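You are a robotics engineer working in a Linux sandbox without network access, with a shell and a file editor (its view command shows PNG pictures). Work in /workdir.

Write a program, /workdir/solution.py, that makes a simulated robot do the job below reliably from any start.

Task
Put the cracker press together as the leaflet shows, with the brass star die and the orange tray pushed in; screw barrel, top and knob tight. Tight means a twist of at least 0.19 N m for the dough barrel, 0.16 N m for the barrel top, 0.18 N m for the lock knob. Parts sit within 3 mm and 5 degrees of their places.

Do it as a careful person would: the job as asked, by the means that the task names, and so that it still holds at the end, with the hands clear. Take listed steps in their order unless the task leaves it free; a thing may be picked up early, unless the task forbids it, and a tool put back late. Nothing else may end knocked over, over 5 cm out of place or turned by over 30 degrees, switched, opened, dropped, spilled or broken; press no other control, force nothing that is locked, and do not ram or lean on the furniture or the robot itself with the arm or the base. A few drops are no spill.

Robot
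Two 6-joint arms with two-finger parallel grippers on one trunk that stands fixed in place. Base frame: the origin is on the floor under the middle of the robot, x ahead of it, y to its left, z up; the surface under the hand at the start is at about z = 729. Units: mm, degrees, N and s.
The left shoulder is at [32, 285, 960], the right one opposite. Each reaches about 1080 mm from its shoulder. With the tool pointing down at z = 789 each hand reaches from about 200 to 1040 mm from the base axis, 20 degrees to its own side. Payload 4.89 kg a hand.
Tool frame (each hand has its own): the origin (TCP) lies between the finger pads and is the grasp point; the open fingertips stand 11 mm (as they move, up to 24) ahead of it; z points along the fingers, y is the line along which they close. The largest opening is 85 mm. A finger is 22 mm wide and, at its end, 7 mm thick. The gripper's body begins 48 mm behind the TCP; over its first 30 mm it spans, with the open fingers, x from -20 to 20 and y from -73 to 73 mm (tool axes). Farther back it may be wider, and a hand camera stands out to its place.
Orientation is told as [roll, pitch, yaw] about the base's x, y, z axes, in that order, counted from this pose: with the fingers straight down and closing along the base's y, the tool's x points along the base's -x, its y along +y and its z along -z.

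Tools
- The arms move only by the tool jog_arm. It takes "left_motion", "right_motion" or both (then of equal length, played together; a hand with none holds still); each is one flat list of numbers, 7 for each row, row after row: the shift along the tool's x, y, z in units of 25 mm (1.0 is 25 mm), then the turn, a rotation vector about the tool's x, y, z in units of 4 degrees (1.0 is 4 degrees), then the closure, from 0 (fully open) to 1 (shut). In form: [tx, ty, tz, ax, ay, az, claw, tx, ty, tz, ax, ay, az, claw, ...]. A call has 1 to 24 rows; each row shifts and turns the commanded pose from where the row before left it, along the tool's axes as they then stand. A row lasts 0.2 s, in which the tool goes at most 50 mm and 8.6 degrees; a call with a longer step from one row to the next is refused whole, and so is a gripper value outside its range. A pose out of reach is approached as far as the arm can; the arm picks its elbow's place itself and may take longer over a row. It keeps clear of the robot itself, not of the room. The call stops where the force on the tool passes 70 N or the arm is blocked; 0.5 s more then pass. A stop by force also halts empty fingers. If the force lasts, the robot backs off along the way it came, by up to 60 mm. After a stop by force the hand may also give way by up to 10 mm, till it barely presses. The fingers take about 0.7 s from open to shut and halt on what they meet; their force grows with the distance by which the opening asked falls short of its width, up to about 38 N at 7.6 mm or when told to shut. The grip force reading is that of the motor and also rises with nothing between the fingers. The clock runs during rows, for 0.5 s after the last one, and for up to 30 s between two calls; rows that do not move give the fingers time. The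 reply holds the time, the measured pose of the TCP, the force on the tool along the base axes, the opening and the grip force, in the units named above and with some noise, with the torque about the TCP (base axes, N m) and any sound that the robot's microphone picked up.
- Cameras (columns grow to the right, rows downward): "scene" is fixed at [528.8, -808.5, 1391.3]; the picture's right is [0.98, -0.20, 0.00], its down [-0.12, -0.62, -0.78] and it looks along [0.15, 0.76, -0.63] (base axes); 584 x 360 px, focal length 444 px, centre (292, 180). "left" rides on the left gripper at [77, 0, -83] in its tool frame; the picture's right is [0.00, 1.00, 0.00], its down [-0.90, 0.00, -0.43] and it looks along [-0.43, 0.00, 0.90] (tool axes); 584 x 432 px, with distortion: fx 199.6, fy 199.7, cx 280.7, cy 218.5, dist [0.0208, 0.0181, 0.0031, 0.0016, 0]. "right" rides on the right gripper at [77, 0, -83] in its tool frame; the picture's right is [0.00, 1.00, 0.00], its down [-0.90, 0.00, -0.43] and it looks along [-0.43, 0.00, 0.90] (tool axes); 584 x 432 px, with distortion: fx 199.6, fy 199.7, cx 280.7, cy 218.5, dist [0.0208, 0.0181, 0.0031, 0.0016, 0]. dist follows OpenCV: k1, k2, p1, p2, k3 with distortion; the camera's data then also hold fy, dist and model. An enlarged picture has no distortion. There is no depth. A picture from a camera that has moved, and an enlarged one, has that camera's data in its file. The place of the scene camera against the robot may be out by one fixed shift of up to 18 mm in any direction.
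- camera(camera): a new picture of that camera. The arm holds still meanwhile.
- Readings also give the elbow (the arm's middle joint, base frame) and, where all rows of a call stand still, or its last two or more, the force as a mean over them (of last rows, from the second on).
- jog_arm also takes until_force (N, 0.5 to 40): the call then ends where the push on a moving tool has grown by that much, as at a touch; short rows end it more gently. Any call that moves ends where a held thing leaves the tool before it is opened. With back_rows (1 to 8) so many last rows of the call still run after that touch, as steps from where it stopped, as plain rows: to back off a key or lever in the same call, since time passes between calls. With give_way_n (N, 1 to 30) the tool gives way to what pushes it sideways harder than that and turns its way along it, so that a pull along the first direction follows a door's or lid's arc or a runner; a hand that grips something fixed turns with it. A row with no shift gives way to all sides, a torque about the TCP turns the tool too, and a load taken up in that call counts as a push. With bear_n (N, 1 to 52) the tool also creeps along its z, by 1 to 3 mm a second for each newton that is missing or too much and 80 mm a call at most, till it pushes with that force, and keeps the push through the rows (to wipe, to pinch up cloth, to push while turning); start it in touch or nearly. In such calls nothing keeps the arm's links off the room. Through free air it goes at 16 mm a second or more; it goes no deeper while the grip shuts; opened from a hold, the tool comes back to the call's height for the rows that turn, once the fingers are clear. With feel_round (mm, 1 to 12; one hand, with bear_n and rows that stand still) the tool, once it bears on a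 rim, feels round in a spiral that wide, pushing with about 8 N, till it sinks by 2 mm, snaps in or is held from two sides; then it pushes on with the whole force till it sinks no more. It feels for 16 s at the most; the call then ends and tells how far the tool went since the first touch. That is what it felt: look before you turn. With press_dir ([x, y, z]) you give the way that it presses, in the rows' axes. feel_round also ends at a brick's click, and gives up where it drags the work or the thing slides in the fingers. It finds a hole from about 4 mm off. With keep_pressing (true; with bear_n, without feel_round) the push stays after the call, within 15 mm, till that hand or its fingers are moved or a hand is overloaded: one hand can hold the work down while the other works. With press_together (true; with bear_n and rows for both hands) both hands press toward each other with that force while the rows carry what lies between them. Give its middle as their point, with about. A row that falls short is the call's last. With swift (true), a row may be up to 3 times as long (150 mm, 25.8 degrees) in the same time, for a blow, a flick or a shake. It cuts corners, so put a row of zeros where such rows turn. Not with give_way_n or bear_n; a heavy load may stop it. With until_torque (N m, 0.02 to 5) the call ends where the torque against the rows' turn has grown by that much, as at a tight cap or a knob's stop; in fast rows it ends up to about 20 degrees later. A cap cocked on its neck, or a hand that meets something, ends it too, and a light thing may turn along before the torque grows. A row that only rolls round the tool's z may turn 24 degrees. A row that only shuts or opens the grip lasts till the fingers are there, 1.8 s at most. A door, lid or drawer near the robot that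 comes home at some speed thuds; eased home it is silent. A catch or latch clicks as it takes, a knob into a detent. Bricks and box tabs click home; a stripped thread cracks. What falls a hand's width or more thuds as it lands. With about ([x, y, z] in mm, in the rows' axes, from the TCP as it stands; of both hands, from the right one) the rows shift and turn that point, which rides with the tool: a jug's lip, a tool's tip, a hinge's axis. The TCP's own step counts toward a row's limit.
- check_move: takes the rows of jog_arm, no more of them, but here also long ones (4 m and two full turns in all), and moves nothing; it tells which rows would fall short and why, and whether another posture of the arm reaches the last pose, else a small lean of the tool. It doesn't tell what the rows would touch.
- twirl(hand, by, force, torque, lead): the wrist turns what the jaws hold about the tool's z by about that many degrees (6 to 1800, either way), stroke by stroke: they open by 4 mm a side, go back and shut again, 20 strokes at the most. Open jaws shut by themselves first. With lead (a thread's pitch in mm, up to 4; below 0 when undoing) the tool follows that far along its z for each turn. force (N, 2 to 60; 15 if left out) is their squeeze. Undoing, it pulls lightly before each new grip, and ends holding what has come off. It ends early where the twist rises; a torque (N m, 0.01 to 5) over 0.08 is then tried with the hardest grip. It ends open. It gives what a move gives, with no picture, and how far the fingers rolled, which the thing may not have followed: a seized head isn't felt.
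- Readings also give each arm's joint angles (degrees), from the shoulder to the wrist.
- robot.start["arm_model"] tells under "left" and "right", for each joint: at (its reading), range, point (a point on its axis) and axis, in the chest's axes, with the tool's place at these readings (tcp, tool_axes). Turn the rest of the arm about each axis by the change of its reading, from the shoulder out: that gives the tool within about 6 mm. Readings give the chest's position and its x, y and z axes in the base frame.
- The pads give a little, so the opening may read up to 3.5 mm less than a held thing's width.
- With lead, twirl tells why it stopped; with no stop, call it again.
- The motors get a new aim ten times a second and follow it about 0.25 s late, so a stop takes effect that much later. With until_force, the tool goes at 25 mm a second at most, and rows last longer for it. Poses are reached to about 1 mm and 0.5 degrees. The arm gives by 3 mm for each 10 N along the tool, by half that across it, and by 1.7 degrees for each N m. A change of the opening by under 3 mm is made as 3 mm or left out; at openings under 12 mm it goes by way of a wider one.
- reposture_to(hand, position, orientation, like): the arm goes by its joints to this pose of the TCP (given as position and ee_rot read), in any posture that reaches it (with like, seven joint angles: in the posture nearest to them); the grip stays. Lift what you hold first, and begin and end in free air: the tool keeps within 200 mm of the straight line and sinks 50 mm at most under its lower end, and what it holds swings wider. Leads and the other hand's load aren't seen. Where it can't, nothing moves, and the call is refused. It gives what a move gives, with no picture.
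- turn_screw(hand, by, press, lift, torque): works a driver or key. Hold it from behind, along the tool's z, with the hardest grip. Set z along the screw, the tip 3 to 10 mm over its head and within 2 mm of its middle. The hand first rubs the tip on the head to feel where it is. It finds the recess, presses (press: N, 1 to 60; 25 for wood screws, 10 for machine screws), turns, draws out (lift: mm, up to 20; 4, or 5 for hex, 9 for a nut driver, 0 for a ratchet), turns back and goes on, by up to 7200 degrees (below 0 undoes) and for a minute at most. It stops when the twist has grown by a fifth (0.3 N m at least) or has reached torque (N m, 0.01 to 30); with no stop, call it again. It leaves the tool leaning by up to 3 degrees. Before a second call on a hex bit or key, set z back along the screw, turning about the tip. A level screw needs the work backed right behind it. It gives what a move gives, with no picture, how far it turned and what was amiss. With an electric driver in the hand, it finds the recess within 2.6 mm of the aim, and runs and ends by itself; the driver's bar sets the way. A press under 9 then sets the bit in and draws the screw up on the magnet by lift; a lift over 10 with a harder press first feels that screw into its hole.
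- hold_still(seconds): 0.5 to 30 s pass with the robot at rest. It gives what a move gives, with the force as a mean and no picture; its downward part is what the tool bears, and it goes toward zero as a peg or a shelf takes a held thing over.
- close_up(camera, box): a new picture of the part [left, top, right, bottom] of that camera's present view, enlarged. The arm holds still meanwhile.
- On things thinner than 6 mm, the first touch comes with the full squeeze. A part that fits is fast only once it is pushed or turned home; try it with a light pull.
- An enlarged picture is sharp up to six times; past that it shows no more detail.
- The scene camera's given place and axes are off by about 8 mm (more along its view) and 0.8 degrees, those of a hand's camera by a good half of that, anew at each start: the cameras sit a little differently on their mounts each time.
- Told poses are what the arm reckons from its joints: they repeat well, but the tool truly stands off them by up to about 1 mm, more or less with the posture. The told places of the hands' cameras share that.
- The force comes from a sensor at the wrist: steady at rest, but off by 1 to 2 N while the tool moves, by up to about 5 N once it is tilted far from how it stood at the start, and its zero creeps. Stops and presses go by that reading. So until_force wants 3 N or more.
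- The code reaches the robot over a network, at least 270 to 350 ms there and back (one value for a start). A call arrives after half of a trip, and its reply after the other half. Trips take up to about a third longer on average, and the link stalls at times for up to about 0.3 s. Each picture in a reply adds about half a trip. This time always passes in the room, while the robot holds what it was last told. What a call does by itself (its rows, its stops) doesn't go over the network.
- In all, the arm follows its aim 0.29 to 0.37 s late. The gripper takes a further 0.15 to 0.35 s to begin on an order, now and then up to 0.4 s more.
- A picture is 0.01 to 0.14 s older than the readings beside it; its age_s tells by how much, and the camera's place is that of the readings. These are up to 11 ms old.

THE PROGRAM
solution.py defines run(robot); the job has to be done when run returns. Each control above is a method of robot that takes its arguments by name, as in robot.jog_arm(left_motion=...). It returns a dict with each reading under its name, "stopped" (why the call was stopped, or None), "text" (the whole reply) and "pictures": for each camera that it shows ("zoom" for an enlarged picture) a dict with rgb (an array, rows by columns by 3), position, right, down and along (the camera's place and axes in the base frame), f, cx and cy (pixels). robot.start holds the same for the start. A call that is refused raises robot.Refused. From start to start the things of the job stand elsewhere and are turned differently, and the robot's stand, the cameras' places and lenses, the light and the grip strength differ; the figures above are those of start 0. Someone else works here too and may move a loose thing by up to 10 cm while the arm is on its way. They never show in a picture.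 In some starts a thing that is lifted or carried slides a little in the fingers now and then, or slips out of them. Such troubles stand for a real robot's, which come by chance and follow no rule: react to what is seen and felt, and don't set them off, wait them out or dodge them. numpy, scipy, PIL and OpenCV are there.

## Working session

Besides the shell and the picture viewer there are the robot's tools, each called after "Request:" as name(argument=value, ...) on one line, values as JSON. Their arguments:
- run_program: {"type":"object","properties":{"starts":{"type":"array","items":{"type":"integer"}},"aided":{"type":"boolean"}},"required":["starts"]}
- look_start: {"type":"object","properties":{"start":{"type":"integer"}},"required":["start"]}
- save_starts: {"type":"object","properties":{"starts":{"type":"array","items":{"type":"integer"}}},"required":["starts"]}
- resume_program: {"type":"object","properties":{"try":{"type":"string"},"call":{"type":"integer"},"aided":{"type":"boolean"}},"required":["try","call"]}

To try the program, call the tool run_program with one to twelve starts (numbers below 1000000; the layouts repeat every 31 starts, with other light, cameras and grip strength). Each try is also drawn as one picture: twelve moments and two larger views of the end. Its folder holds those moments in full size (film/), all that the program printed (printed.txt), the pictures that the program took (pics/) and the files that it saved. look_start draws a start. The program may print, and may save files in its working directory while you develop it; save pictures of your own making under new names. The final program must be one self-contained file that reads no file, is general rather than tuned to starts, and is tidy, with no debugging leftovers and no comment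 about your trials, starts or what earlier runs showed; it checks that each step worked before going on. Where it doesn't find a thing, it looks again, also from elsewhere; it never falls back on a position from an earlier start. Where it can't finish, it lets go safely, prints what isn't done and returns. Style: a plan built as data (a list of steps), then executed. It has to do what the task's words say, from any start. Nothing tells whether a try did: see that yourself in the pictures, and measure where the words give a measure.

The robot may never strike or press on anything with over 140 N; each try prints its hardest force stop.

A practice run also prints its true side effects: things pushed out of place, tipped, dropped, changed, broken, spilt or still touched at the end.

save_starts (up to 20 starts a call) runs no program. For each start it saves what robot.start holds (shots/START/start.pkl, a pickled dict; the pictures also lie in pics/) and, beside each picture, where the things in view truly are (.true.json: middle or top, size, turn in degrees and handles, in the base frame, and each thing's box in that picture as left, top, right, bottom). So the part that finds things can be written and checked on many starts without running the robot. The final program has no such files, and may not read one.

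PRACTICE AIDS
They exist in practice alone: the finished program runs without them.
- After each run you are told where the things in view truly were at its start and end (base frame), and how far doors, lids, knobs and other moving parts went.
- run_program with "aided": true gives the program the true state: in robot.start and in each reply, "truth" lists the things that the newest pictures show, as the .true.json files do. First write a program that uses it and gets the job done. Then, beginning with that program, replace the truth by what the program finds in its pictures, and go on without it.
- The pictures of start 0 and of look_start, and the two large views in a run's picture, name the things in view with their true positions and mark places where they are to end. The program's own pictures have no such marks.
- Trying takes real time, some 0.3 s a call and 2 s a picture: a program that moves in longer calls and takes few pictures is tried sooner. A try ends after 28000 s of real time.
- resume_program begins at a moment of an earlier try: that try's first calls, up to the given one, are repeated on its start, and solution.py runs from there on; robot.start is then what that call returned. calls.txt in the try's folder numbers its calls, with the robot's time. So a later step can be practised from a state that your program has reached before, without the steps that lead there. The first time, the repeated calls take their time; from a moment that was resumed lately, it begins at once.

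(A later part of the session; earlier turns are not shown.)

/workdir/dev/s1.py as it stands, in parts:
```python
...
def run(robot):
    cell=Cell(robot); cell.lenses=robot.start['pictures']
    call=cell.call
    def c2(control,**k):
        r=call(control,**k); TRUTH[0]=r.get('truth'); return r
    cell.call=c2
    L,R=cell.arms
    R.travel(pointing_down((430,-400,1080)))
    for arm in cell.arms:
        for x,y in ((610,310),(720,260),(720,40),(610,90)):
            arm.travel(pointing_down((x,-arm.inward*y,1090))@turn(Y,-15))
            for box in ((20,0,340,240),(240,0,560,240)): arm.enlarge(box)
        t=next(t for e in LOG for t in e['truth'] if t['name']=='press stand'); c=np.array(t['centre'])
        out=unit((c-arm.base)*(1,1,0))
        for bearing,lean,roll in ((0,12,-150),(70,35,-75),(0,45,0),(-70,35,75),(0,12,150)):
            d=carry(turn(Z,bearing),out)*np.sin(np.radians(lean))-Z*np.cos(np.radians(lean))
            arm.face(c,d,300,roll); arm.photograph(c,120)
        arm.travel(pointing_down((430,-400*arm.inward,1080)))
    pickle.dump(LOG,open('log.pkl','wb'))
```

View /workdir/tmp/a.png

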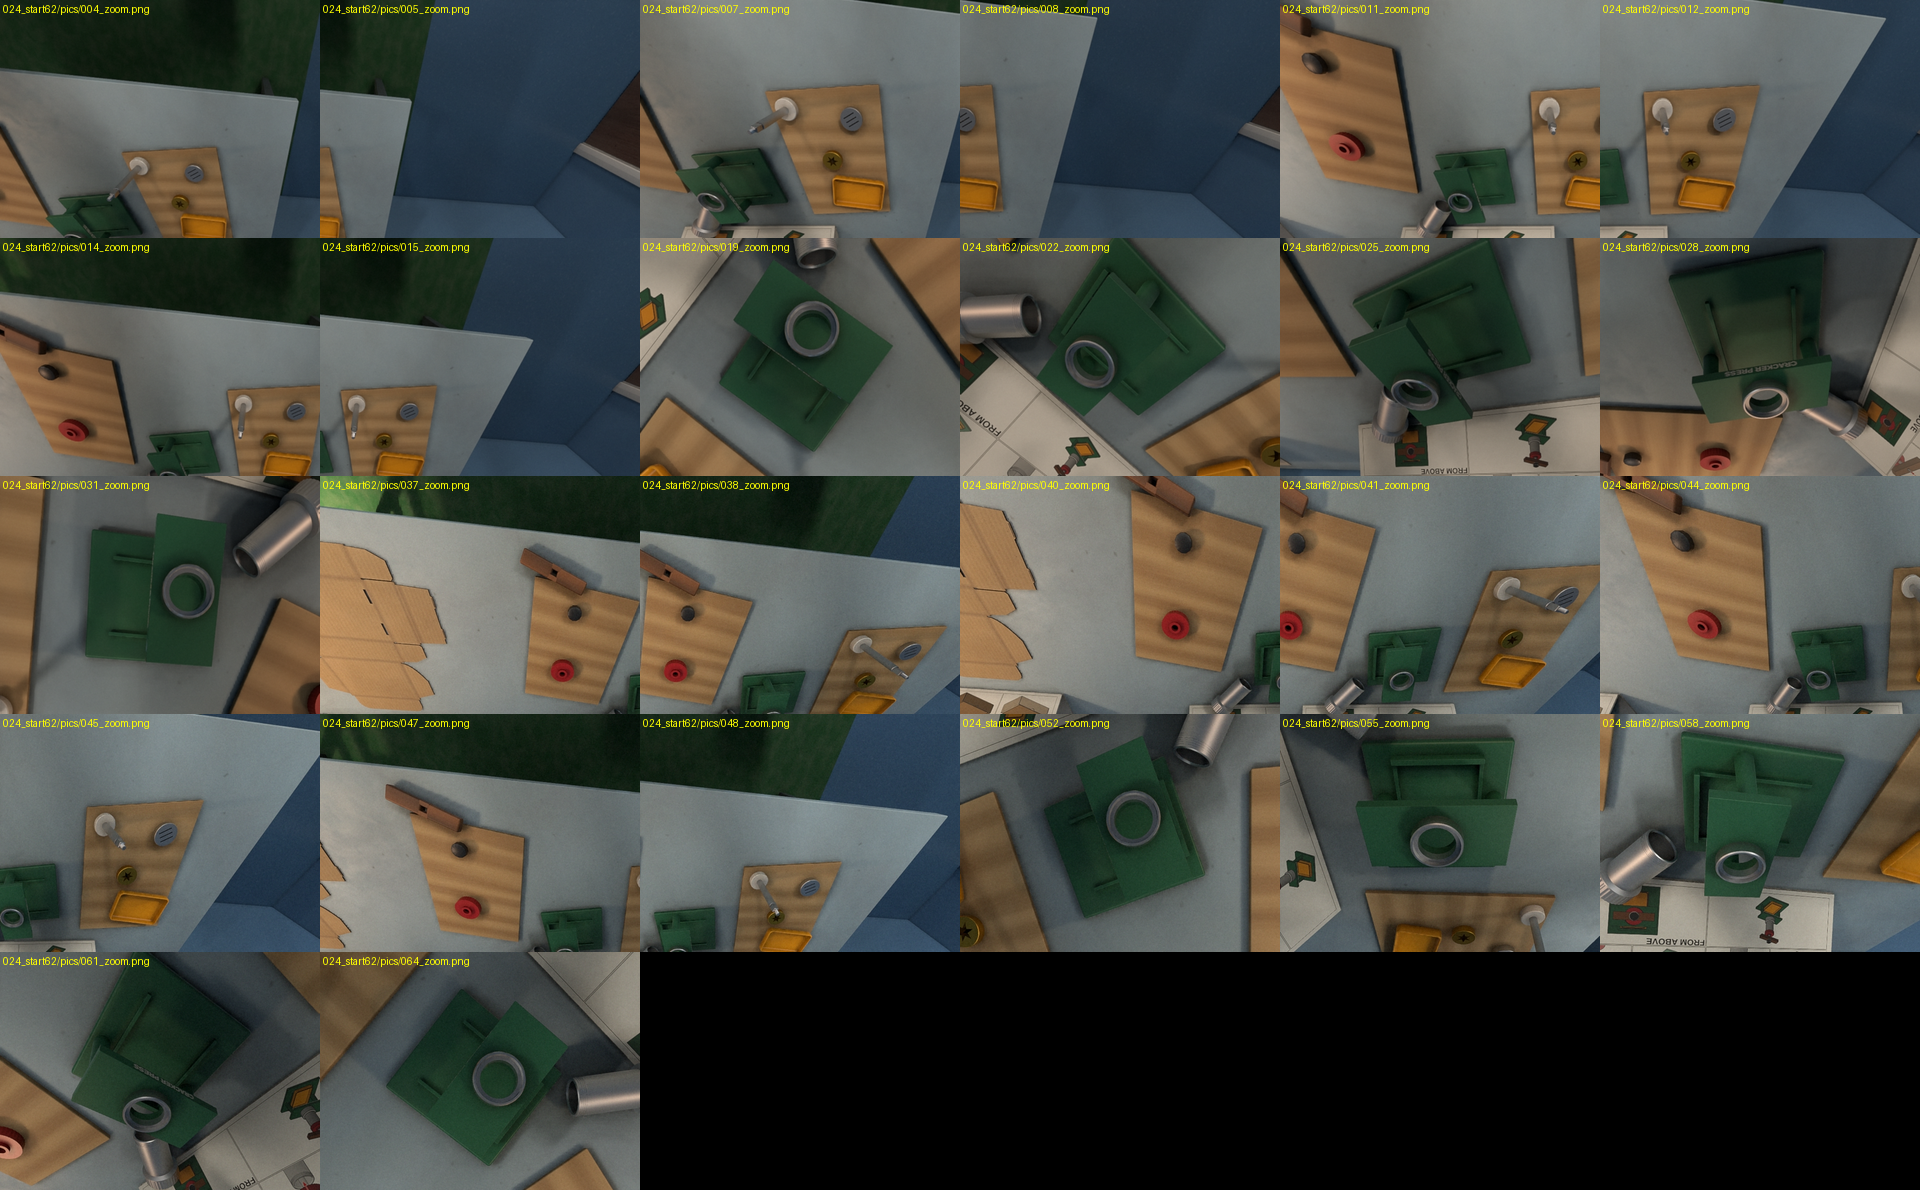

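```bash
cd /workdir; sed -i 's/for x,y in ((610,310),(720,260),(720,40),(610,90)):/for x,y,t in ((640,310,14),(770,260,25),(770,40,25),(640,90,14)):/; s/@turn(Y,-15))/@turn(Y,-t))/' dev/s1.py; cat src/0[1-4]*.py dev/s1.py > solution.py
```

```text
(no output)
```

Request:
run_program(starts=[93,94,95,96,97,98,99,100], aided=true)

```text
start 93: the program ran to its end; ended at 110 s after 51 calls; force stops 0; side effects: none; picture: runs/025_start93/film.png
truly, at the start (base frame, mm): press stand middle [869.0, -90.0, 783.0], turned -174.0 degrees; catch tray middle [896.0, 174.0, 754.0], turned 172.0 degrees; star die middle [814.0, 128.0, 751.0], turned 93.0 degrees; plunger middle [716.0, 64.0, 810.0], turned 79.0 degrees; plunger handle middle [583.0, -343.0, 750.0], turned 64.0 degrees; dough barrel middle [969.0, -214.0, 762.0], turned -131.0 degrees; barrel top middle [786.0, -337.0, 756.0], turned 152.0 degrees; lock knob middle [651.0, -308.0, 753.0], turned 147.0 degrees; press parts board middle [747.0, -311.0, 741.0], turned -102.0 degrees; brown mailer left inner wall middle [666.0, -611.0, 738.0], turned to 0.0 degrees (shut 90.0, open 0.0); brown mailer left wall top middle [664.0, -640.0, 738.0], turned to 0.0 degrees (shut 90.0, open 0.0); ribbon die middle [732.0, 178.0, 751.0], turned -62.0 degrees; brown mailer left outer wall middle [661.0, -670.0, 738.0], turned to 0.0 degrees (shut 90.0, open 0.0); brown mailer left front ear middle [574.0, -665.0, 738.0], turned to -0.0 degrees (shut 90.0, open 0.0); brown mailer left back ear middle [747.0, -681.0, 738.0], turned to 0.0 degrees (shut 90.0, open 0.0); press parts board middle [824.0, 138.0, 741.0], turned -87.0 degrees
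truly, at the end (base frame, mm): press stand middle [869.0, -90.0, 783.0], turned -174.0 degrees; catch tray middle [896.0, 174.0, 754.0], turned 172.0 degrees; star die middle [814.0, 128.0, 751.0], turned 93.0 degrees; plunger middle [716.0, 64.0, 810.0], turned 79.0 degrees; plunger handle middle [583.0, -343.0, 750.0], turned 64.0 degrees; dough barrel middle [969.0, -214.0, 762.0], turned -131.0 degrees; barrel top middle [786.0, -337.0, 756.0], turned 152.0 degrees; lock knob middle [651.0, -308.0, 753.0], turned 147.0 degrees
truly, parts that move: brown mailer left inner wall turns from 90 (shut) to 0 (open) degrees: 0 at the start, 0 to 0 on the way, 0 at the end; brown mailer left wall top turns from 90 (shut) to 0 (open) degrees: 0 at the start, 0 to 0 on the way, 0 at the end; brown mailer left outer wall turns from 90 (shut) to 0 (open) degrees: 0 at the start, 0 to 0 on the way, 0 at the end; brown mailer left front ear turns from 90 (shut) to 0 (open) degrees: -0 at the start, -0 to -0 on the way, -0 at the end; brown mailer left back ear turns from 90 (shut) to 0 (open) degrees: 0 at the start, 0 to 0 on the way, 0 at the end

start 94: the program ran to its end; ended at 110 s after 51 calls; force stops 0; side effects: none; picture: runs/025_start94/film.png
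truly, at the start (base frame, mm): press stand middle [917.0, 94.0, 776.0], turned 97.0 degrees; catch tray middle [903.0, 424.0, 747.0], turned -140.0 degrees; star die middle [927.0, 223.0, 737.0], turned 23.0 degrees; plunger middle [783.0, 300.0, 804.0], turned 82.0 degrees; plunger handle middle [694.0, -6.0, 745.0], turned 82.0 degrees; dough barrel middle [889.0, -215.0, 761.0], turned -96.0 degrees; barrel top middle [730.0, -144.0, 749.0], turned -122.0 degrees; lock knob middle [909.0, -96.0, 747.0], turned -22.0 degrees; ribbon die middle [717.0, 422.0, 745.0], turned -73.0 degrees; press parts board middle [799.0, 364.0, 734.0], turned -98.0 degrees; press parts board middle [802.0, -116.0, 734.0], turned -88.0 degrees
truly, at the end (base frame, mm): press stand middle [917.0, 94.0, 776.0], turned 97.0 degrees; catch tray middle [903.0, 424.0, 747.0], turned -140.0 degrees; star die middle [927.0, 223.0, 737.0], turned 23.0 degrees; plunger middle [783.0, 300.0, 804.0], turned 82.0 degrees; plunger handle middle [694.0, -6.0, 745.0], turned 82.0 degrees; dough barrel middle [889.0, -215.0, 761.0], turned -96.0 degrees; barrel top middle [730.0, -144.0, 749.0], turned -122.0 degrees; lock knob middle [909.0, -96.0, 747.0], turned -22.0 degrees; ribbon die middle [717.0, 422.0, 745.0], turned -73.0 degrees
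truly, parts that move: brown mailer left front ear turns from 90 (shut) to 0 (open) degrees: -0 at the start, -0 to -0 on the way, -0 at the end; brown mailer left inner wall turns from 90 (shut) to 0 (open) degrees: 0 at the start, 0 to 0 on the way, 0 at the end; brown mailer left wall top turns from 90 (shut) to 0 (open) degrees: 0 at the start, 0 to 0 on the way, 0 at the end; brown mailer left outer wall turns from 90 (shut) to 0 (open) degrees: 0 at the start, 0 to 0 on the way, 0 at the end; brown mailer left back ear turns from 90 (shut) to 0 (open) degrees: 0 at the start, 0 to 0 on the way, 0 at the end

start 95: the program ran to its end; ended at 108 s after 51 calls; force stops 0; side effects: none; picture: runs/025_start95/film.png
truly, at the start (base frame, mm): press stand middle [888.0, -53.0, 766.0], turned 89.0 degrees; catch tray middle [838.0, 278.0, 737.0], turned -44.0 degrees; star die middle [848.0, 141.0, 735.0], turned 36.0 degrees; plunger middle [1006.0, 199.0, 754.0], turned 149.0 degrees; plunger handle middle [694.0, -184.0, 736.0], turned 21.0 degrees; dough barrel middle [763.0, -300.0, 754.0], turned 173.0 degrees; barrel top middle [629.0, -322.0, 739.0], turned 54.0 degrees; lock knob middle [893.0, -237.0, 733.0], turned 113.0 degrees; press parts board middle [735.0, -265.0, 724.0], turned -103.0 degrees; brown mailer left inner wall middle [661.0, -547.0, 722.0], turned to 0.0 degrees (shut 90.0, open 0.0); brown mailer left wall top middle [657.0, -577.0, 722.0], turned to 0.0 degrees (shut 90.0, open 0.0); brown mailer left front ear middle [567.0, -599.0, 722.0], turned to -0.0 degrees (shut 90.0, open 0.0); brown mailer left outer wall middle [654.0, -606.0, 722.0], turned to 0.0 degrees (shut 90.0, open 0.0); brown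 mailer left back ear middle [740.0, -620.0, 722.0], turned to 0.0 degrees (shut 90.0, open 0.0); ribbon die middle [708.0, 282.0, 735.0], turned -83.0 degrees; press parts board middle [779.0, 211.0, 724.0], turned -108.0 degrees
truly, at the end (base frame, mm): press stand middle [888.0, -53.0, 766.0], turned 89.0 degrees; catch tray middle [838.0, 278.0, 737.0], turned -44.0 degrees; star die middle [848.0, 141.0, 735.0], turned 36.0 degrees; plunger middle [1006.0, 199.0, 754.0], turned 149.0 degrees; plunger handle middle [694.0, -184.0, 736.0], turned 21.0 degrees; dough barrel middle [763.0, -300.0, 754.0], turned 173.0 degrees; barrel top middle [629.0, -322.0, 739.0], turned 54.0 degrees; lock knob middle [893.0, -237.0, 733.0], turned 113.0 degrees; brown mailer left front ear middle [567.0, -599.0, 722.0], turned to -0.0 degrees (shut 90.0, open 0.0)
truly, parts that move: brown mailer left inner wall turns from 90 (shut) to 0 (open) degrees: 0 at the start, 0 to 0 on the way, 0 at the end; brown mailer left wall top turns from 90 (shut) to 0 (open) degrees: 0 at the start, 0 to 0 on the way, 0 at the end; brown mailer left front ear turns from 90 (shut) to 0 (open) degrees: -0 at the start, -0 to -0 on the way, -0 at the end; brown mailer left outer wall turns from 90 (shut) to 0 (open) degrees: 0 at the start, 0 to 0 on the way, 0 at the end; brown mailer left back ear turns from 90 (shut) to 0 (open) degrees: 0 at the start, 0 to 0 on the way, 0 at the end

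start 96: the program ran to its end; ended at 115 s after 51 calls; force stops 0; side effects: none; picture: runs/025_start96/film.png
truly, at the start (base frame, mm): press stand middle [828.0, 33.0, 778.0], turned -9.0 degrees; catch tray middle [852.0, 342.0, 749.0], turned 155.0 degrees; star die middle [736.0, 241.0, 746.0], turned -99.0 degrees; plunger middle [822.0, 193.0, 805.0], turned 101.0 degrees; plunger handle middle [604.0, -295.0, 748.0], turned 60.0 degrees; dough barrel middle [876.0, -252.0, 761.0], turned -118.0 degrees; barrel top middle [612.0, -168.0, 751.0], turned -108.0 degrees; lock knob middle [791.0, -305.0, 748.0], turned -9.0 degrees; ribbon die middle [677.0, 313.0, 746.0], turned -68.0 degrees; press parts board middle [726.0, -237.0, 736.0], turned -87.0 degrees; press parts board middle [764.0, 263.0, 736.0], turned -93.0 degrees; brown mailer left inner wall middle [695.0, -507.0, 733.0], turned to 0.0 degrees (shut 90.0, open 0.0); brown mailer left wall top middle [695.0, -537.0, 733.0], turned to 0.0 degrees (shut 90.0, open 0.0)
truly, at the end (base frame, mm): press stand middle [828.0, 33.0, 778.0], turned -9.0 degrees; catch tray middle [852.0, 342.0, 749.0], turned 155.0 degrees; star die middle [736.0, 241.0, 746.0], turned -99.0 degrees; plunger middle [822.0, 193.0, 805.0], turned 101.0 degrees; plunger handle middle [604.0, -295.0, 748.0], turned 60.0 degrees; dough barrel middle [876.0, -252.0, 761.0], turned -118.0 degrees; barrel top middle [612.0, -168.0, 751.0], turned -108.0 degrees; lock knob middle [791.0, -305.0, 748.0], turned -9.0 degrees; ribbon die middle [677.0, 313.0, 746.0], turned -68.0 degrees; brown mailer left front ear middle [609.0, -570.0, 733.0], turned to -0.0 degrees (shut 90.0, open 0.0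); brown mailer left inner wall middle [695.0, -507.0, 733.0], turned to 0.0 degrees (shut 90.0, open 0.0)
truly, parts that move: brown mailer left inner wall turns from 90 (shut) to 0 (open) degrees: 0 at the start, 0 to 0 on the way, 0 at the end; brown mailer left wall top turns from 90 (shut) to 0 (open) degrees: 0 at the start, 0 to 0 on the way, 0 at the end; brown mailer left front ear turns from 90 (shut) to 0 (open) degrees: -0 at the start, -0 to -0 on the way, -0 at the end; brown mailer left outer wall turns from 90 (shut) to 0 (open) degrees: 0 at the start, 0 to 0 on the way, 0 at the end

start 97: the program ran to its end; ended at 108 s after 50 calls; force stops 0; side effects: none; picture: runs/025_start97/film.png
truly, at the start (base frame, mm): press stand middle [838.0, 83.0, 767.0], turned -69.0 degrees; catch tray middle [870.0, 397.0, 738.0], turned 118.0 degrees; star die middle [645.0, 236.0, 736.0], turned 64.0 degrees; plunger middle [753.0, 402.0, 795.0], turned -121.0 degrees; plunger handle middle [662.0, -54.0, 737.0], turned 164.0 degrees; dough barrel middle [748.0, -255.0, 751.0], turned -83.0 degrees; barrel top middle [666.0, -192.0, 740.0], turned 8.0 degrees; lock knob middle [833.0, -242.0, 738.0], turned 94.0 degrees; ribbon die middle [673.0, 354.0, 736.0], turned -62.0 degrees; press parts board middle [779.0, -148.0, 725.0], turned -90.0 degrees; press parts board middle [765.0, 315.0, 725.0], turned -87.0 degrees; brown mailer left inner wall middle [741.0, -461.0, 723.0], turned to 0.0 degrees (shut 90.0, open 0.0); brown mailer left wall top middle [743.0, -490.0, 723.0], turned to 0.0 degrees (shut 90.0, open 0.0); brown mailer left front ear middle [658.0, -527.0, 723.0], turned to -0.0 degrees (shut 90.0, open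 0.0); brown mailer left outer wall middle [744.0, -520.0, 723.0], turned to 0.0 degrees (shut 90.0, open 0.0); brown mailer left back ear middle [831.0, -518.0, 723.0], turned to 0.0 degrees (shut 90.0, open 0.0)
truly, at the end (base frame, mm): press stand middle [838.0, 83.0, 767.0], turned -69.0 degrees; catch tray middle [870.0, 397.0, 738.0], turned 118.0 degrees; star die middle [645.0, 236.0, 736.0], turned 64.0 degrees; plunger middle [753.0, 402.0, 795.0], turned -121.0 degrees; plunger handle middle [662.0, -54.0, 737.0], turned 164.0 degrees; dough barrel middle [748.0, -255.0, 751.0], turned -83.0 degrees; barrel top middle [666.0, -192.0, 740.0], turned 8.0 degrees; lock knob middle [833.0, -242.0, 738.0], turned 94.0 degrees; ribbon die middle [673.0, 354.0, 736.0], turned -62.0 degrees; brown mailer left front ear middle [658.0, -527.0, 723.0], turned to -0.0 degrees (shut 90.0, open 0.0)
truly, parts that move: brown mailer left inner wall turns from 90 (shut) to 0 (open) degrees: 0 at the start, 0 to 0 on the way, 0 at the end; brown mailer left wall top turns from 90 (shut) to 0 (open) degrees: 0 at the start, 0 to 0 on the way, 0 at the end; brown mailer left front ear turns from 90 (shut) to 0 (open) degrees: -0 at the start, -0 to -0 on the way, -0 at the end; brown mailer left outer wall turns from 90 (shut) to 0 (open) degrees: 0 at the start, 0 to 0 on the way, 0 at the end; brown mailer left back ear turns from 90 (shut) to 0 (open) degrees: 0 at the start, 0 to 0 on the way, 0 at the end

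start 98: the program ran to its end; ended at 113 s after 51 calls; force stops 0; side effects: none; picture: runs/025_start98/film.png
truly, at the start (base frame, mm): press stand middle [800.0, -126.0, 770.0], turned 13.0 degrees; catch tray middle [840.0, 196.0, 740.0], turned -93.0 degrees; star die middle [667.0, 18.0, 739.0], turned 49.0 degrees; plunger middle [895.0, 13.0, 798.0], turned 101.0 degrees; plunger handle middle [628.0, -207.0, 739.0], turned 112.0 degrees; dough barrel middle [580.0, -371.0, 754.0], turned -135.0 degrees; barrel top middle [831.0, -271.0, 743.0], turned 88.0 degrees; lock knob middle [598.0, -303.0, 741.0], turned -120.0 degrees; ribbon die middle [694.0, 156.0, 739.0], turned -74.0 degrees; press parts board middle [728.0, -330.0, 728.0], turned -97.0 degrees; press parts board middle [776.0, 97.0, 728.0], turned -99.0 degrees; brown mailer left inner wall middle [651.0, -638.0, 726.0], turned to 0.0 degrees (shut 90.0, open 0.0); brown mailer left wall top middle [647.0, -668.0, 726.0], turned to 0.0 degrees (shut 90.0, open 0.0); brown mailer left front ear middle [557.0, -690.0, 726.0], turned to -0.0 degrees (shut 90.0, open 0.0)
truly, at the end (base frame, mm): press stand middle [800.0, -126.0, 770.0], turned 13.0 degrees; catch tray middle [840.0, 196.0, 740.0], turned -93.0 degrees; star die middle [667.0, 18.0, 739.0], turned 49.0 degrees; plunger middle [895.0, 13.0, 798.0], turned 101.0 degrees; plunger handle middle [628.0, -207.0, 739.0], turned 112.0 degrees; dough barrel middle [580.0, -371.0, 754.0], turned -135.0 degrees; barrel top middle [831.0, -271.0, 743.0], turned 88.0 degrees; lock knob middle [598.0, -303.0, 741.0], turned -120.0 degrees
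truly, parts that move: brown mailer left inner wall turns from 90 (shut) to 0 (open) degrees: 0 at the start, 0 to 0 on the way, 0 at the end; brown mailer left wall top turns from 90 (shut) to 0 (open) degrees: 0 at the start, 0 to 0 on the way, 0 at the end; brown mailer left front ear turns from 90 (shut) to 0 (open) degrees: -0 at the start, -0 to -0 on the way, -0 at the end

start 99: the program ran to its end; ended at 111 s after 51 calls; force stops 0; side effects: none; picture: runs/025_start99/film.png
truly, at the start (base frame, mm): press stand middle [806.0, -87.0, 785.0], turned -86.0 degrees; catch tray middle [913.0, 239.0, 754.0], turned 68.0 degrees; star die middle [616.0, 122.0, 752.0], turned 53.0 degrees; plunger middle [911.0, 149.0, 813.0], turned 105.0 degrees; plunger handle middle [582.0, -344.0, 755.0], turned 178.0 degrees; dough barrel middle [725.0, -274.0, 773.0], turned 48.0 degrees; barrel top middle [839.0, -355.0, 757.0], turned 22.0 degrees; lock knob middle [673.0, -392.0, 756.0], turned -96.0 degrees; brown mailer left inner wall middle [651.0, -590.0, 741.0], turned to 0.0 degrees (shut 90.0, open 0.0); press parts board middle [702.0, -303.0, 743.0], turned -101.0 degrees; brown mailer left wall top middle [648.0, -619.0, 741.0], turned to 0.0 degrees (shut 90.0, open 0.0); ribbon die middle [704.0, 229.0, 754.0], turned -81.0 degrees; brown mailer left outer wall middle [645.0, -649.0, 741.0], turned to 0.0 degrees (shut 90.0, open 0.0); brown mailer left front ear middle [558.0, -643.0, 741.0], turned to -0.0 degrees (shut 90.0, open 0.0); brown mailer left back ear middle [731.0, -660.0, 741.0], turned to 0.0 degrees (shut 90.0, open 0.0); press parts board middle [778.0, 160.0, 743.0], turned -106.0 degrees
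truly, at the end (base frame, mm): press stand middle [806.0, -87.0, 785.0], turned -86.0 degrees; catch tray middle [913.0, 239.0, 754.0], turned 68.0 degrees; star die middle [616.0, 122.0, 752.0], turned 53.0 degrees; plunger middle [911.0, 149.0, 813.0], turned 105.0 degrees; plunger handle middle [582.0, -344.0, 755.0], turned 178.0 degrees; dough barrel middle [725.0, -274.0, 773.0], turned 48.0 degrees; barrel top middle [839.0, -355.0, 757.0], turned 22.0 degrees; lock knob middle [673.0, -392.0, 756.0], turned -96.0 degrees; brown mailer left front ear middle [558.0, -643.0, 741.0], turned to -0.0 degrees (shut 90.0, open 0.0); press parts board middle [702.0, -303.0, 743.0], turned -101.0 degrees; brown mailer left inner wall middle [651.0, -590.0, 741.0], turned to 0.0 degrees (shut 90.0, open 0.0)
truly, parts that move: brown mailer left inner wall turns from 90 (shut) to 0 (open) degrees: 0 at the start, 0 to 0 on the way, 0 at the end; brown mailer left wall top turns from 90 (shut) to 0 (open) degrees: 0 at the start, 0 to 0 on the way, 0 at the end; brown mailer left outer wall turns from 90 (shut) to 0 (open) degrees: 0 at the start, 0 to 0 on the way, 0 at the end; brown mailer left front ear turns from 90 (shut) to 0 (open) degrees: -0 at the start, -0 to -0 on the way, -0 at the end; brown mailer left back ear turns from 90 (shut) to 0 (open) degrees: 0 at the start, 0 to 0 on the way, 0 at the end

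start 100: the program ran to its end; ended at 108 s after 51 calls; force stops 0; side effects: none; picture: runs/025_start100/film.png
truly, at the start (base frame, mm): press stand middle [889.0, -59.0, 772.0], turned -90.0 degrees; catch tray middle [905.0, 258.0, 743.0], turned -47.0 degrees; star die middle [719.0, 89.0, 737.0], turned -30.0 degrees; plunger middle [976.0, 147.0, 799.0], turned -48.0 degrees; plunger handle middle [905.0, -215.0, 742.0], turned -146.0 degrees; dough barrel middle [733.0, -148.0, 751.0], turned 85.0 degrees; barrel top middle [931.0, -331.0, 745.0], turned 80.0 degrees; lock knob middle [712.0, -296.0, 742.0], turned -50.0 degrees; ribbon die middle [769.0, 215.0, 740.0], turned -59.0 degrees; press parts board middle [837.0, -294.0, 730.0], turned -95.0 degrees; press parts board middle [864.0, 180.0, 730.0], turned -84.0 degrees; brown mailer left front ear middle [728.0, -652.0, 727.0], turned to -0.0 degrees (shut 90.0, open 0.0); brown mailer left inner wall middle [816.0, -591.0, 727.0], turned to 0.0 degrees (shut 90.0, open 0.0)
truly, at the end (base frame, mm): press stand middle [889.0, -59.0, 772.0], turned -90.0 degrees; catch tray middle [905.0, 258.0, 743.0], turned -47.0 degrees; star die middle [719.0, 89.0, 737.0], turned -30.0 degrees; plunger middle [976.0, 147.0, 799.0], turned -48.0 degrees; plunger handle middle [905.0, -215.0, 742.0], turned -146.0 degrees; dough barrel middle [733.0, -148.0, 751.0], turned 85.0 degrees; barrel top middle [931.0, -331.0, 745.0], turned 80.0 degrees; lock knob middle [712.0, -296.0, 742.0], turned -50.0 degrees
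truly, parts that move: brown mailer left front ear turns from 90 (shut) to 0 (open) degrees: -0 at the start, -0 to -0 on the way, -0 at the end; brown mailer left inner wall turns from 90 (shut) to 0 (open) degrees: 0 at the start, 0 to 0 on the way, 0 at the end
```

Request:
run_program(starts=[101,102,103,104,105,106,107,108], aided=true)

```text
start 101: the program ran to its end; ended at 109 s after 51 calls; force stops 0; side effects: none; picture: runs/026_start101/film.png
truly, at the start (base frame, mm): press stand middle [837.0, 236.0, 775.0], turned -169.0 degrees; catch tray middle [721.0, 505.0, 746.0], turned -105.0 degrees; star die middle [835.0, 452.0, 742.0], turned -178.0 degrees; plunger middle [646.0, 222.0, 740.0], turned 1.0 degrees; plunger handle middle [744.0, 46.0, 745.0], turned 16.0 degrees; dough barrel middle [922.0, 14.0, 758.0], turned 41.0 degrees; barrel top middle [630.0, 100.0, 744.0], turned -87.0 degrees; lock knob middle [695.0, -97.0, 745.0], turned -39.0 degrees; ribbon die middle [599.0, 458.0, 743.0], turned -58.0 degrees; press parts board middle [694.0, 425.0, 733.0], turned -83.0 degrees; press parts board middle [775.0, 10.0, 733.0], turned -80.0 degrees; brown mailer left inner wall middle [767.0, -311.0, 730.0], turned to 0.0 degrees (shut 90.0, open 0.0); brown mailer left front ear middle [688.0, -383.0, 730.0], turned to -0.0 degrees (shut 90.0, open 0.0)
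truly, at the end (base frame, mm): press stand middle [837.0, 236.0, 775.0], turned -169.0 degrees; catch tray middle [721.0, 505.0, 746.0], turned -105.0 degrees; star die middle [835.0, 452.0, 742.0], turned -178.0 degrees; plunger middle [646.0, 222.0, 740.0], turned 1.0 degrees; plunger handle middle [744.0, 46.0, 745.0], turned 16.0 degrees; dough barrel middle [922.0, 14.0, 758.0], turned 41.0 degrees; barrel top middle [630.0, 100.0, 744.0], turned -87.0 degrees; lock knob middle [695.0, -97.0, 745.0], turned -39.0 degrees; ribbon die middle [599.0, 458.0, 743.0], turned -58.0 degrees; brown mailer left front ear middle [688.0, -383.0, 730.0], turned to -0.0 degrees (shut 90.0, open 0.0); press parts board middle [694.0, 425.0, 733.0], turned -83.0 degrees
truly, parts that move: brown mailer left inner wall turns from 90 (shut) to 0 (open) degrees: 0 at the start, 0 to 0 on the way, 0 at the end; brown mailer left front ear turns from 90 (shut) to 0 (open) degrees: -0 at the start, -0 to -0 on the way, -0 at the end; brown mailer left wall top turns from 90 (shut) to 0 (open) degrees: 0 at the start, 0 to 0 on the way, 0 at the end; brown mailer left outer wall turns from 90 (shut) to 0 (open) degrees: 0 at the start, 0 to 0 on the way, 0 at the end; brown mailer front wall turns from 90 (shut) to 0 (open) degrees: 0 at the start, 0 to 0 on the way, 0 at the end; brown mailer left back ear turns from 90 (shut) to 0 (open) degrees: 0 at the start, 0 to 0 on the way, 0 at the end; brown mailer left lid wing turns from 90 (shut) to 0 (open) degrees: 0 at the start, 0 to 0 on the way, 0 at the end

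start 102: the program ran to its end; ended at 108 s after 50 calls; force stops 0; side effects: none; picture: runs/026_start102/film.png
truly, at the start (base frame, mm): press stand middle [734.0, -44.0, 775.0], turned -100.0 degrees; catch tray middle [859.0, 290.0, 746.0], turned -153.0 degrees; star die middle [731.0, 166.0, 744.0], turned 158.0 degrees; plunger middle [849.0, 161.0, 803.0], turned -176.0 degrees; plunger handle middle [697.0, -249.0, 745.0], turned -51.0 degrees; dough barrel middle [887.0, -174.0, 759.0], turned -164.0 degrees; barrel top middle [809.0, -271.0, 748.0], turned 56.0 degrees; lock knob middle [735.0, -346.0, 746.0], turned -65.0 degrees; ribbon die middle [741.0, 237.0, 744.0], turned -65.0 degrees; press parts board middle [831.0, 192.0, 733.0], turned -90.0 degrees; press parts board middle [812.0, -252.0, 733.0], turned -94.0 degrees
truly, at the end (base frame, mm): press stand middle [734.0, -44.0, 775.0], turned -100.0 degrees; catch tray middle [859.0, 290.0, 746.0], turned -153.0 degrees; star die middle [731.0, 166.0, 744.0], turned 158.0 degrees; plunger middle [849.0, 161.0, 803.0], turned -176.0 degrees; plunger handle middle [697.0, -249.0, 745.0], turned -51.0 degrees; dough barrel middle [887.0, -174.0, 759.0], turned -164.0 degrees; barrel top middle [809.0, -271.0, 748.0], turned 56.0 degrees; lock knob middle [735.0, -346.0, 746.0], turned -65.0 degrees

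start 103: the program ran to its end; ended at 110 s after 50 calls; force stops 0; side effects: none; picture: runs/026_start103/film.png
truly, at the start (base frame, mm): press stand middle [883.0, 32.0, 769.0], turned -88.0 degrees; catch tray middle [976.0, 330.0, 740.0], turned 106.0 degrees; star die middle [853.0, 180.0, 737.0], turned 49.0 degrees; plunger middle [1001.0, 234.0, 796.0], turned -127.0 degrees; plunger handle middle [713.0, -188.0, 739.0], turned -94.0 degrees; dough barrel middle [947.0, -202.0, 757.0], turned -162.0 degrees; barrel top middle [802.0, -253.0, 742.0], turned 88.0 degrees; lock knob middle [681.0, -51.0, 731.0], turned -131.0 degrees; ribbon die middle [793.0, 320.0, 737.0], turned -67.0 degrees
truly, at the end (base frame, mm): press stand middle [883.0, 32.0, 769.0], turned -88.0 degrees; catch tray middle [976.0, 330.0, 740.0], turned 106.0 degrees; star die middle [853.0, 180.0, 737.0], turned 49.0 degrees; plunger middle [1001.0, 234.0, 796.0], turned -127.0 degrees; plunger handle middle [713.0, -188.0, 739.0], turned -94.0 degrees; dough barrel middle [947.0, -202.0, 757.0], turned -162.0 degrees; barrel top middle [802.0, -253.0, 742.0], turned 88.0 degrees; lock knob middle [681.0, -51.0, 731.0], turned -131.0 degrees
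truly, parts that move: brown mailer left inner wall turns from 90 (shut) to 0 (open) degrees: 0 at the start, 0 to 0 on the way, 0 at the end; brown mailer left front ear turns from 90 (shut) to 0 (open) degrees: -0 at the start, -0 to -0 on the way, -0 at the end; brown mailer left wall top turns from 90 (shut) to 0 (open) degrees: 0 at the start, 0 to 0 on the way, 0 at the end; brown mailer left outer wall turns from 90 (shut) to 0 (open) degrees: 0 at the start, 0 to 0 on the way, 0 at the end

start 104: the program ran to its end; ended at 107 s after 50 calls; force stops 0; side effects: none; picture: runs/026_start104/film.png
truly, at the start (base frame, mm): press stand middle [846.0, 122.0, 779.0], turned -57.0 degrees; catch tray middle [795.0, 453.0, 750.0], turned -82.0 degrees; star die middle [805.0, 281.0, 748.0], turned 33.0 degrees; plunger middle [973.0, 385.0, 745.0], turned -75.0 degrees; plunger handle middle [670.0, -134.0, 749.0], turned -22.0 degrees; dough barrel middle [861.0, -160.0, 766.0], turned 175.0 degrees; barrel top middle [785.0, -45.0, 752.0], turned -76.0 degrees; lock knob middle [690.0, -213.0, 746.0], turned -33.0 degrees; ribbon die middle [651.0, 385.0, 748.0], turned -58.0 degrees; press parts board middle [746.0, 352.0, 737.0], turned -83.0 degrees; brown mailer left inner wall middle [747.0, -415.0, 735.0], turned to 0.0 degrees (shut 90.0, open 0.0); press parts board middle [777.0, -98.0, 737.0], turned -86.0 degrees; brown mailer left wall top middle [749.0, -444.0, 735.0], turned to 0.0 degrees (shut 90.0, open 0.0); brown mailer left front ear middle [664.0, -482.0, 735.0], turned to -0.0 degrees (shut 90.0, open 0.0); brown mailer left outer wall middle [751.0, -474.0, 735.0], turned to 0.0 degrees (shut 90.0,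 open 0.0)
truly, at the end (base frame, mm): press stand middle [846.0, 122.0, 779.0], turned -57.0 degrees; catch tray middle [795.0, 453.0, 750.0], turned -82.0 degrees; star die middle [805.0, 281.0, 748.0], turned 33.0 degrees; plunger middle [973.0, 385.0, 745.0], turned -75.0 degrees; plunger handle middle [670.0, -134.0, 749.0], turned -22.0 degrees; dough barrel middle [861.0, -160.0, 766.0], turned 175.0 degrees; barrel top middle [785.0, -45.0, 752.0], turned -76.0 degrees; lock knob middle [690.0, -213.0, 746.0], turned -33.0 degrees; ribbon die middle [651.0, 385.0, 748.0], turned -58.0 degrees; brown mailer left front ear middle [664.0, -482.0, 735.0], turned to -0.0 degrees (shut 90.0, open 0.0)
truly, parts that move: brown mailer left inner wall turns from 90 (shut) to 0 (open) degrees: 0 at the start, 0 to 0 on the way, 0 at the end; brown mailer left wall top turns from 90 (shut) to 0 (open) degrees: 0 at the start, 0 to 0 on the way, 0 at the end; brown mailer left front ear turns from 90 (shut) to 0 (open) degrees: -0 at the start, -0 to -0 on the way, -0 at the end; brown mailer left outer wall turns from 90 (shut) to 0 (open) degrees: 0 at the start, 0 to 0 on the way, 0 at the end; brown mailer left back ear turns from 90 (shut) to 0 (open) degrees: 0 at the start, 0 to 0 on the way, 0 at the end; brown mailer left lid wing turns from 90 (shut) to 0 (open) degrees: 0 at the start, 0 to 0 on the way, 0 at the end

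start 105: the program ran to its end; ended at 109 s after 51 calls; force stops 0; side effects: none; picture: runs/026_start105/film.png
truly, at the start (base frame, mm): press stand middle [860.0, 200.0, 771.0], turned 3.0 degrees; catch tray middle [866.0, 521.0, 742.0], turned 29.0 degrees; star die middle [866.0, 361.0, 739.0], turned 128.0 degrees; plunger middle [783.0, 352.0, 798.0], turned -152.0 degrees; plunger handle middle [689.0, 25.0, 741.0], turned 63.0 degrees; dough barrel middle [868.0, -61.0, 759.0], turned -24.0 degrees; barrel top middle [771.0, -146.0, 742.0], turned 113.0 degrees; lock knob middle [621.0, -86.0, 738.0], turned 126.0 degrees; brown mailer left inner wall middle [752.0, -346.0, 726.0], turned to 0.0 degrees (shut 90.0, open 0.0); brown mailer left wall top middle [754.0, -376.0, 726.0], turned to 0.0 degrees (shut 90.0, open 0.0); press parts board middle [771.0, -35.0, 729.0], turned -94.0 degrees; ribbon die middle [670.0, 473.0, 739.0], turned -65.0 degrees; brown mailer left front ear middle [671.0, -416.0, 726.0], turned to -0.0 degrees (shut 90.0, open 0.0); brown mailer left outer wall middle [757.0, -405.0, 726.0], turned to 0.0 degrees (shut 90.0, open 0.0); press parts board middle [760.0, 428.0, 729.0], turned -90.0 degrees; brown mailer left back ear middle [844.0, -400.0, 726.0], turned to 0.0 degrees (shut 90.0, open 0.0)
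truly, at the end (base frame, mm): press stand middle [860.0, 200.0, 771.0], turned 3.0 degrees; catch tray middle [866.0, 521.0, 742.0], turned 29.0 degrees; star die middle [866.0, 361.0, 739.0], turned 128.0 degrees; plunger middle [783.0, 352.0, 798.0], turned -152.0 degrees; plunger handle middle [689.0, 25.0, 741.0], turned 63.0 degrees; dough barrel middle [868.0, -61.0, 759.0], turned -24.0 degrees; barrel top middle [771.0, -146.0, 742.0], turned 113.0 degrees; lock knob middle [621.0, -86.0, 738.0], turned 126.0 degrees; ribbon die middle [670.0, 473.0, 739.0], turned -65.0 degrees; brown mailer left front ear middle [671.0, -416.0, 726.0], turned to -0.0 degrees (shut 90.0, open 0.0)
truly, parts that move: brown mailer left inner wall turns from 90 (shut) to 0 (open) degrees: 0 at the start, 0 to 0 on the way, 0 at the end; brown mailer left wall top turns from 90 (shut) to 0 (open) degrees: 0 at the start, 0 to 0 on the way, 0 at the end; brown mailer left front ear turns from 90 (shut) to 0 (open) degrees: -0 at the start, -0 to -0 on the way, -0 at the end; brown mailer left outer wall turns from 90 (shut) to 0 (open) degrees: 0 at the start, 0 to 0 on the way, 0 at the end; brown mailer left back ear turns from 90 (shut) to 0 (open) degrees: 0 at the start, 0 to 0 on the way, 0 at the end; brown mailer front wall turns from 90 (shut) to 0 (open) degrees: 0 at the start, 0 to 0 on the way, 0 at the end; brown mailer left lid wing turns from 90 (shut) to 0 (open) degrees: 0 at the start, 0 to 0 on the way, 0 at the end

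start 106: the program ran to its end; ended at 112 s after 51 calls; force stops 0; side effects: none; picture: runs/026_start106/film.png
truly, at the start (base frame, mm): press stand middle [821.0, 63.0, 773.0], turned -80.0 degrees; catch tray middle [838.0, 389.0, 744.0], turned 61.0 degrees; star die middle [760.0, 189.0, 742.0], turned -131.0 degrees; plunger middle [1044.0, 418.0, 739.0], turned 90.0 degrees; plunger handle middle [763.0, -144.0, 743.0], turned 87.0 degrees; dough barrel middle [950.0, -173.0, 759.0], turned 18.0 degrees; barrel top middle [875.0, -102.0, 746.0], turned -56.0 degrees; lock knob middle [848.0, -200.0, 744.0], turned 52.0 degrees; ribbon die middle [739.0, 327.0, 742.0], turned -53.0 degrees; press parts board middle [837.0, 302.0, 731.0], turned -78.0 degrees; brown mailer left front ear middle [718.0, -526.0, 729.0], turned to -0.0 degrees (shut 90.0, open 0.0); brown mailer left inner wall middle [803.0, -462.0, 729.0], turned to 0.0 degrees (shut 90.0, open 0.0); press parts board middle [822.0, -187.0, 731.0], turned -79.0 degrees; brown mailer left wall top middle [804.0, -492.0, 729.0], turned to 0.0 degrees (shut 90.0, open 0.0); brown mailer left outer wall middle [804.0, -522.0, 729.0], turned to 0.0 degrees (shut 90.0, open 0.0)
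truly, at the end (base frame, mm): press stand middle [821.0, 63.0, 773.0], turned -80.0 degrees; catch tray middle [838.0, 389.0, 744.0], turned 61.0 degrees; star die middle [760.0, 189.0, 742.0], turned -131.0 degrees; plunger middle [1044.0, 418.0, 739.0], turned 90.0 degrees; plunger handle middle [763.0, -144.0, 743.0], turned 87.0 degrees; dough barrel middle [950.0, -173.0, 759.0], turned 18.0 degrees; barrel top middle [875.0, -102.0, 746.0], turned -56.0 degrees; lock knob middle [848.0, -200.0, 744.0], turned 52.0 degrees
truly, parts that move: brown mailer left front ear turns from 90 (shut) to 0 (open) degrees: -0 at the start, -0 to -0 on the way, -0 at the end; brown mailer left inner wall turns from 90 (shut) to 0 (open) degrees: 0 at the start, 0 to 0 on the way, 0 at the end; brown mailer left wall top turns from 90 (shut) to 0 (open) degrees: 0 at the start, 0 to 0 on the way, 0 at the end; brown mailer left outer wall turns from 90 (shut) to 0 (open) degrees: 0 at the start, 0 to 0 on the way, 0 at the end

start 107: the program ran to its end; ended at 111 s after 50 calls; force stops 0; side effects: none; picture: runs/026_start107/film.png
truly, at the start (base frame, mm): press stand middle [749.0, -15.0, 773.0], turned 165.0 degrees; catch tray middle [912.0, 297.0, 744.0], turned -103.0 degrees; star die middle [750.0, 109.0, 741.0], turned 4.0 degrees; plunger middle [809.0, 168.0, 800.0], turned -87.0 degrees; plunger handle middle [623.0, -249.0, 743.0], turned -110.0 degrees; dough barrel middle [847.0, -308.0, 756.0], turned 99.0 degrees; barrel top middle [758.0, -322.0, 746.0], turned 132.0 degrees; lock knob middle [604.0, -156.0, 743.0], turned -140.0 degrees; press parts board middle [720.0, -222.0, 731.0], turned -92.0 degrees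; ribbon die middle [736.0, 244.0, 741.0], turned -62.0 degrees; brown mailer left inner wall middle [659.0, -537.0, 728.0], turned to 0.0 degrees (shut 90.0, open 0.0); brown mailer left wall top middle [656.0, -566.0, 728.0], turned to 0.0 degrees (shut 90.0, open 0.0); brown mailer left front ear middle [566.0, -590.0, 728.0], turned to -0.0 degrees (shut 90.0, open 0.0); brown mailer left outer wall middle [653.0, -596.0, 728.0], turned to 0.0 degrees (shut 90.0, open 0.0); press parts board middle [829.0, 204.0, 731.0], turned -87.0 degrees
truly, at the end (base frame, mm): press stand middle [749.0, -15.0, 773.0], turned 165.0 degrees; catch tray middle [912.0, 297.0, 744.0], turned -103.0 degrees; star die middle [750.0, 109.0, 741.0], turned 4.0 degrees; plunger middle [809.0, 168.0, 800.0], turned -87.0 degrees; plunger handle middle [623.0, -249.0, 743.0], turned -110.0 degrees; dough barrel middle [847.0, -308.0, 756.0], turned 99.0 degrees; barrel top middle [758.0, -322.0, 746.0], turned 132.0 degrees; lock knob middle [604.0, -156.0, 743.0], turned -140.0 degrees; brown mailer left front ear middle [566.0, -590.0, 728.0], turned to -0.0 degrees (shut 90.0, open 0.0); brown mailer left inner wall middle [659.0, -537.0, 728.0], turned to 0.0 degrees (shut 90.0, open 0.0); brown mailer left wall top middle [656.0, -566.0, 728.0], turned to 0.0 degrees (shut 90.0, open 0.0)
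truly, parts that move: brown mailer left inner wall turns from 90 (shut) to 0 (open) degrees: 0 at the start, 0 to 0 on the way, 0 at the end; brown mailer left wall top turns from 90 (shut) to 0 (open) degrees: 0 at the start, 0 to 0 on the way, 0 at the end; brown mailer left front ear turns from 90 (shut) to 0 (open) degrees: -0 at the start, -0 to -0 on the way, -0 at the end; brown mailer left outer wall turns from 90 (shut) to 0 (open) degrees: 0 at the start, 0 to 0 on the way, 0 at the end

start 108: the program ran to its end; ended at 111 s after 51 calls; force stops 0; side effects: none; picture: runs/026_start108/film.png
truly, at the start (base frame, mm): press stand middle [795.0, -98.0, 771.0], turned -96.0 degrees; catch tray middle [919.0, 135.0, 742.0], turned 94.0 degrees; star die middle [757.0, 20.0, 739.0], turned -177.0 degrees; plunger middle [904.0, 17.0, 798.0], turned -111.0 degrees; plunger handle middle [648.0, -339.0, 741.0], turned 14.0 degrees; dough barrel middle [835.0, -350.0, 759.0], turned 165.0 degrees; barrel top middle [890.0, -239.0, 743.0], turned 34.0 degrees; lock knob middle [722.0, -240.0, 741.0], turned -127.0 degrees; brown mailer left inner wall middle [705.0, -635.0, 726.0], turned to 0.0 degrees (shut 90.0, open 0.0); brown mailer left wall top middle [703.0, -665.0, 726.0], turned to 0.0 degrees (shut 90.0, open 0.0); brown mailer left front ear middle [614.0, -692.0, 726.0], turned to -0.0 degrees (shut 90.0, open 0.0); brown mailer left outer wall middle [701.0, -694.0, 726.0], turned to 0.0 degrees (shut 90.0, open 0.0); press parts board middle [751.0, -305.0, 729.0], turned -100.0 degrees; brown mailer left back ear middle [787.0, -703.0, 726.0], turned to 0.0 degrees (shut 90.0, open 0.0); ribbon die middle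 [707.0, 157.0, 739.0], turned -69.0 degrees; brown mailer front wall middle [605.0, -813.0, 726.0], turned to 0.0 degrees (shut 90.0, open 0.0)
truly, at the end (base frame, mm): press stand middle [795.0, -98.0, 771.0], turned -96.0 degrees; catch tray middle [919.0, 135.0, 742.0], turned 94.0 degrees; star die middle [757.0, 20.0, 739.0], turned -177.0 degrees; plunger middle [904.0, 17.0, 798.0], turned -111.0 degrees; plunger handle middle [648.0, -339.0, 741.0], turned 14.0 degrees; dough barrel middle [835.0, -350.0, 759.0], turned 165.0 degrees; barrel top middle [890.0, -239.0, 743.0], turned 34.0 degrees; lock knob middle [722.0, -240.0, 741.0], turned -127.0 degrees
truly, parts that move: brown mailer left inner wall turns from 90 (shut) to 0 (open) degrees: 0 at the start, 0 to 0 on the way, 0 at the end; brown mailer left wall top turns from 90 (shut) to 0 (open) degrees: 0 at the start, 0 to 0 on the way, 0 at the end; brown mailer left front ear turns from 90 (shut) to 0 (open) degrees: -0 at the start, -0 to -0 on the way, -0 at the end; brown mailer left outer wall turns from 90 (shut) to 0 (open) degrees: 0 at the start, 0 to 0 on the way, 0 at the end; brown mailer left back ear turns from 90 (shut) to 0 (open) degrees: 0 at the start, 0 to 0 on the way, 0 at the end; brown mailer front wall turns from 90 (shut) to 0 (open) degrees: 0 at the start, 0 to 0 on the way, 0 at the end
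```

```bash
cd /workdir; ls runs; df -h . | tail -1
```

```text
001_start0
003_start9
004_start14
005_start14
006_start7
007_start14
008_start14
009_start14
010_start14
011_start14
012_start14
013_start14
014_start14
015_start14
016_start14
017_start14
018_start14
019_start14
020_start3
021_start3
022_start3
023_start31
023_start33
023_start37
023_start39
024_start62
025_start100
025_start93
025_start94
025_start95
025_start96
025_start97
025_start98
025_start99
026_start101
026_start102
026_start103
026_start104
026_start105
026_start106
026_start107
026_start108
/dev/vda        252G  2.3G   79G   3% /
```

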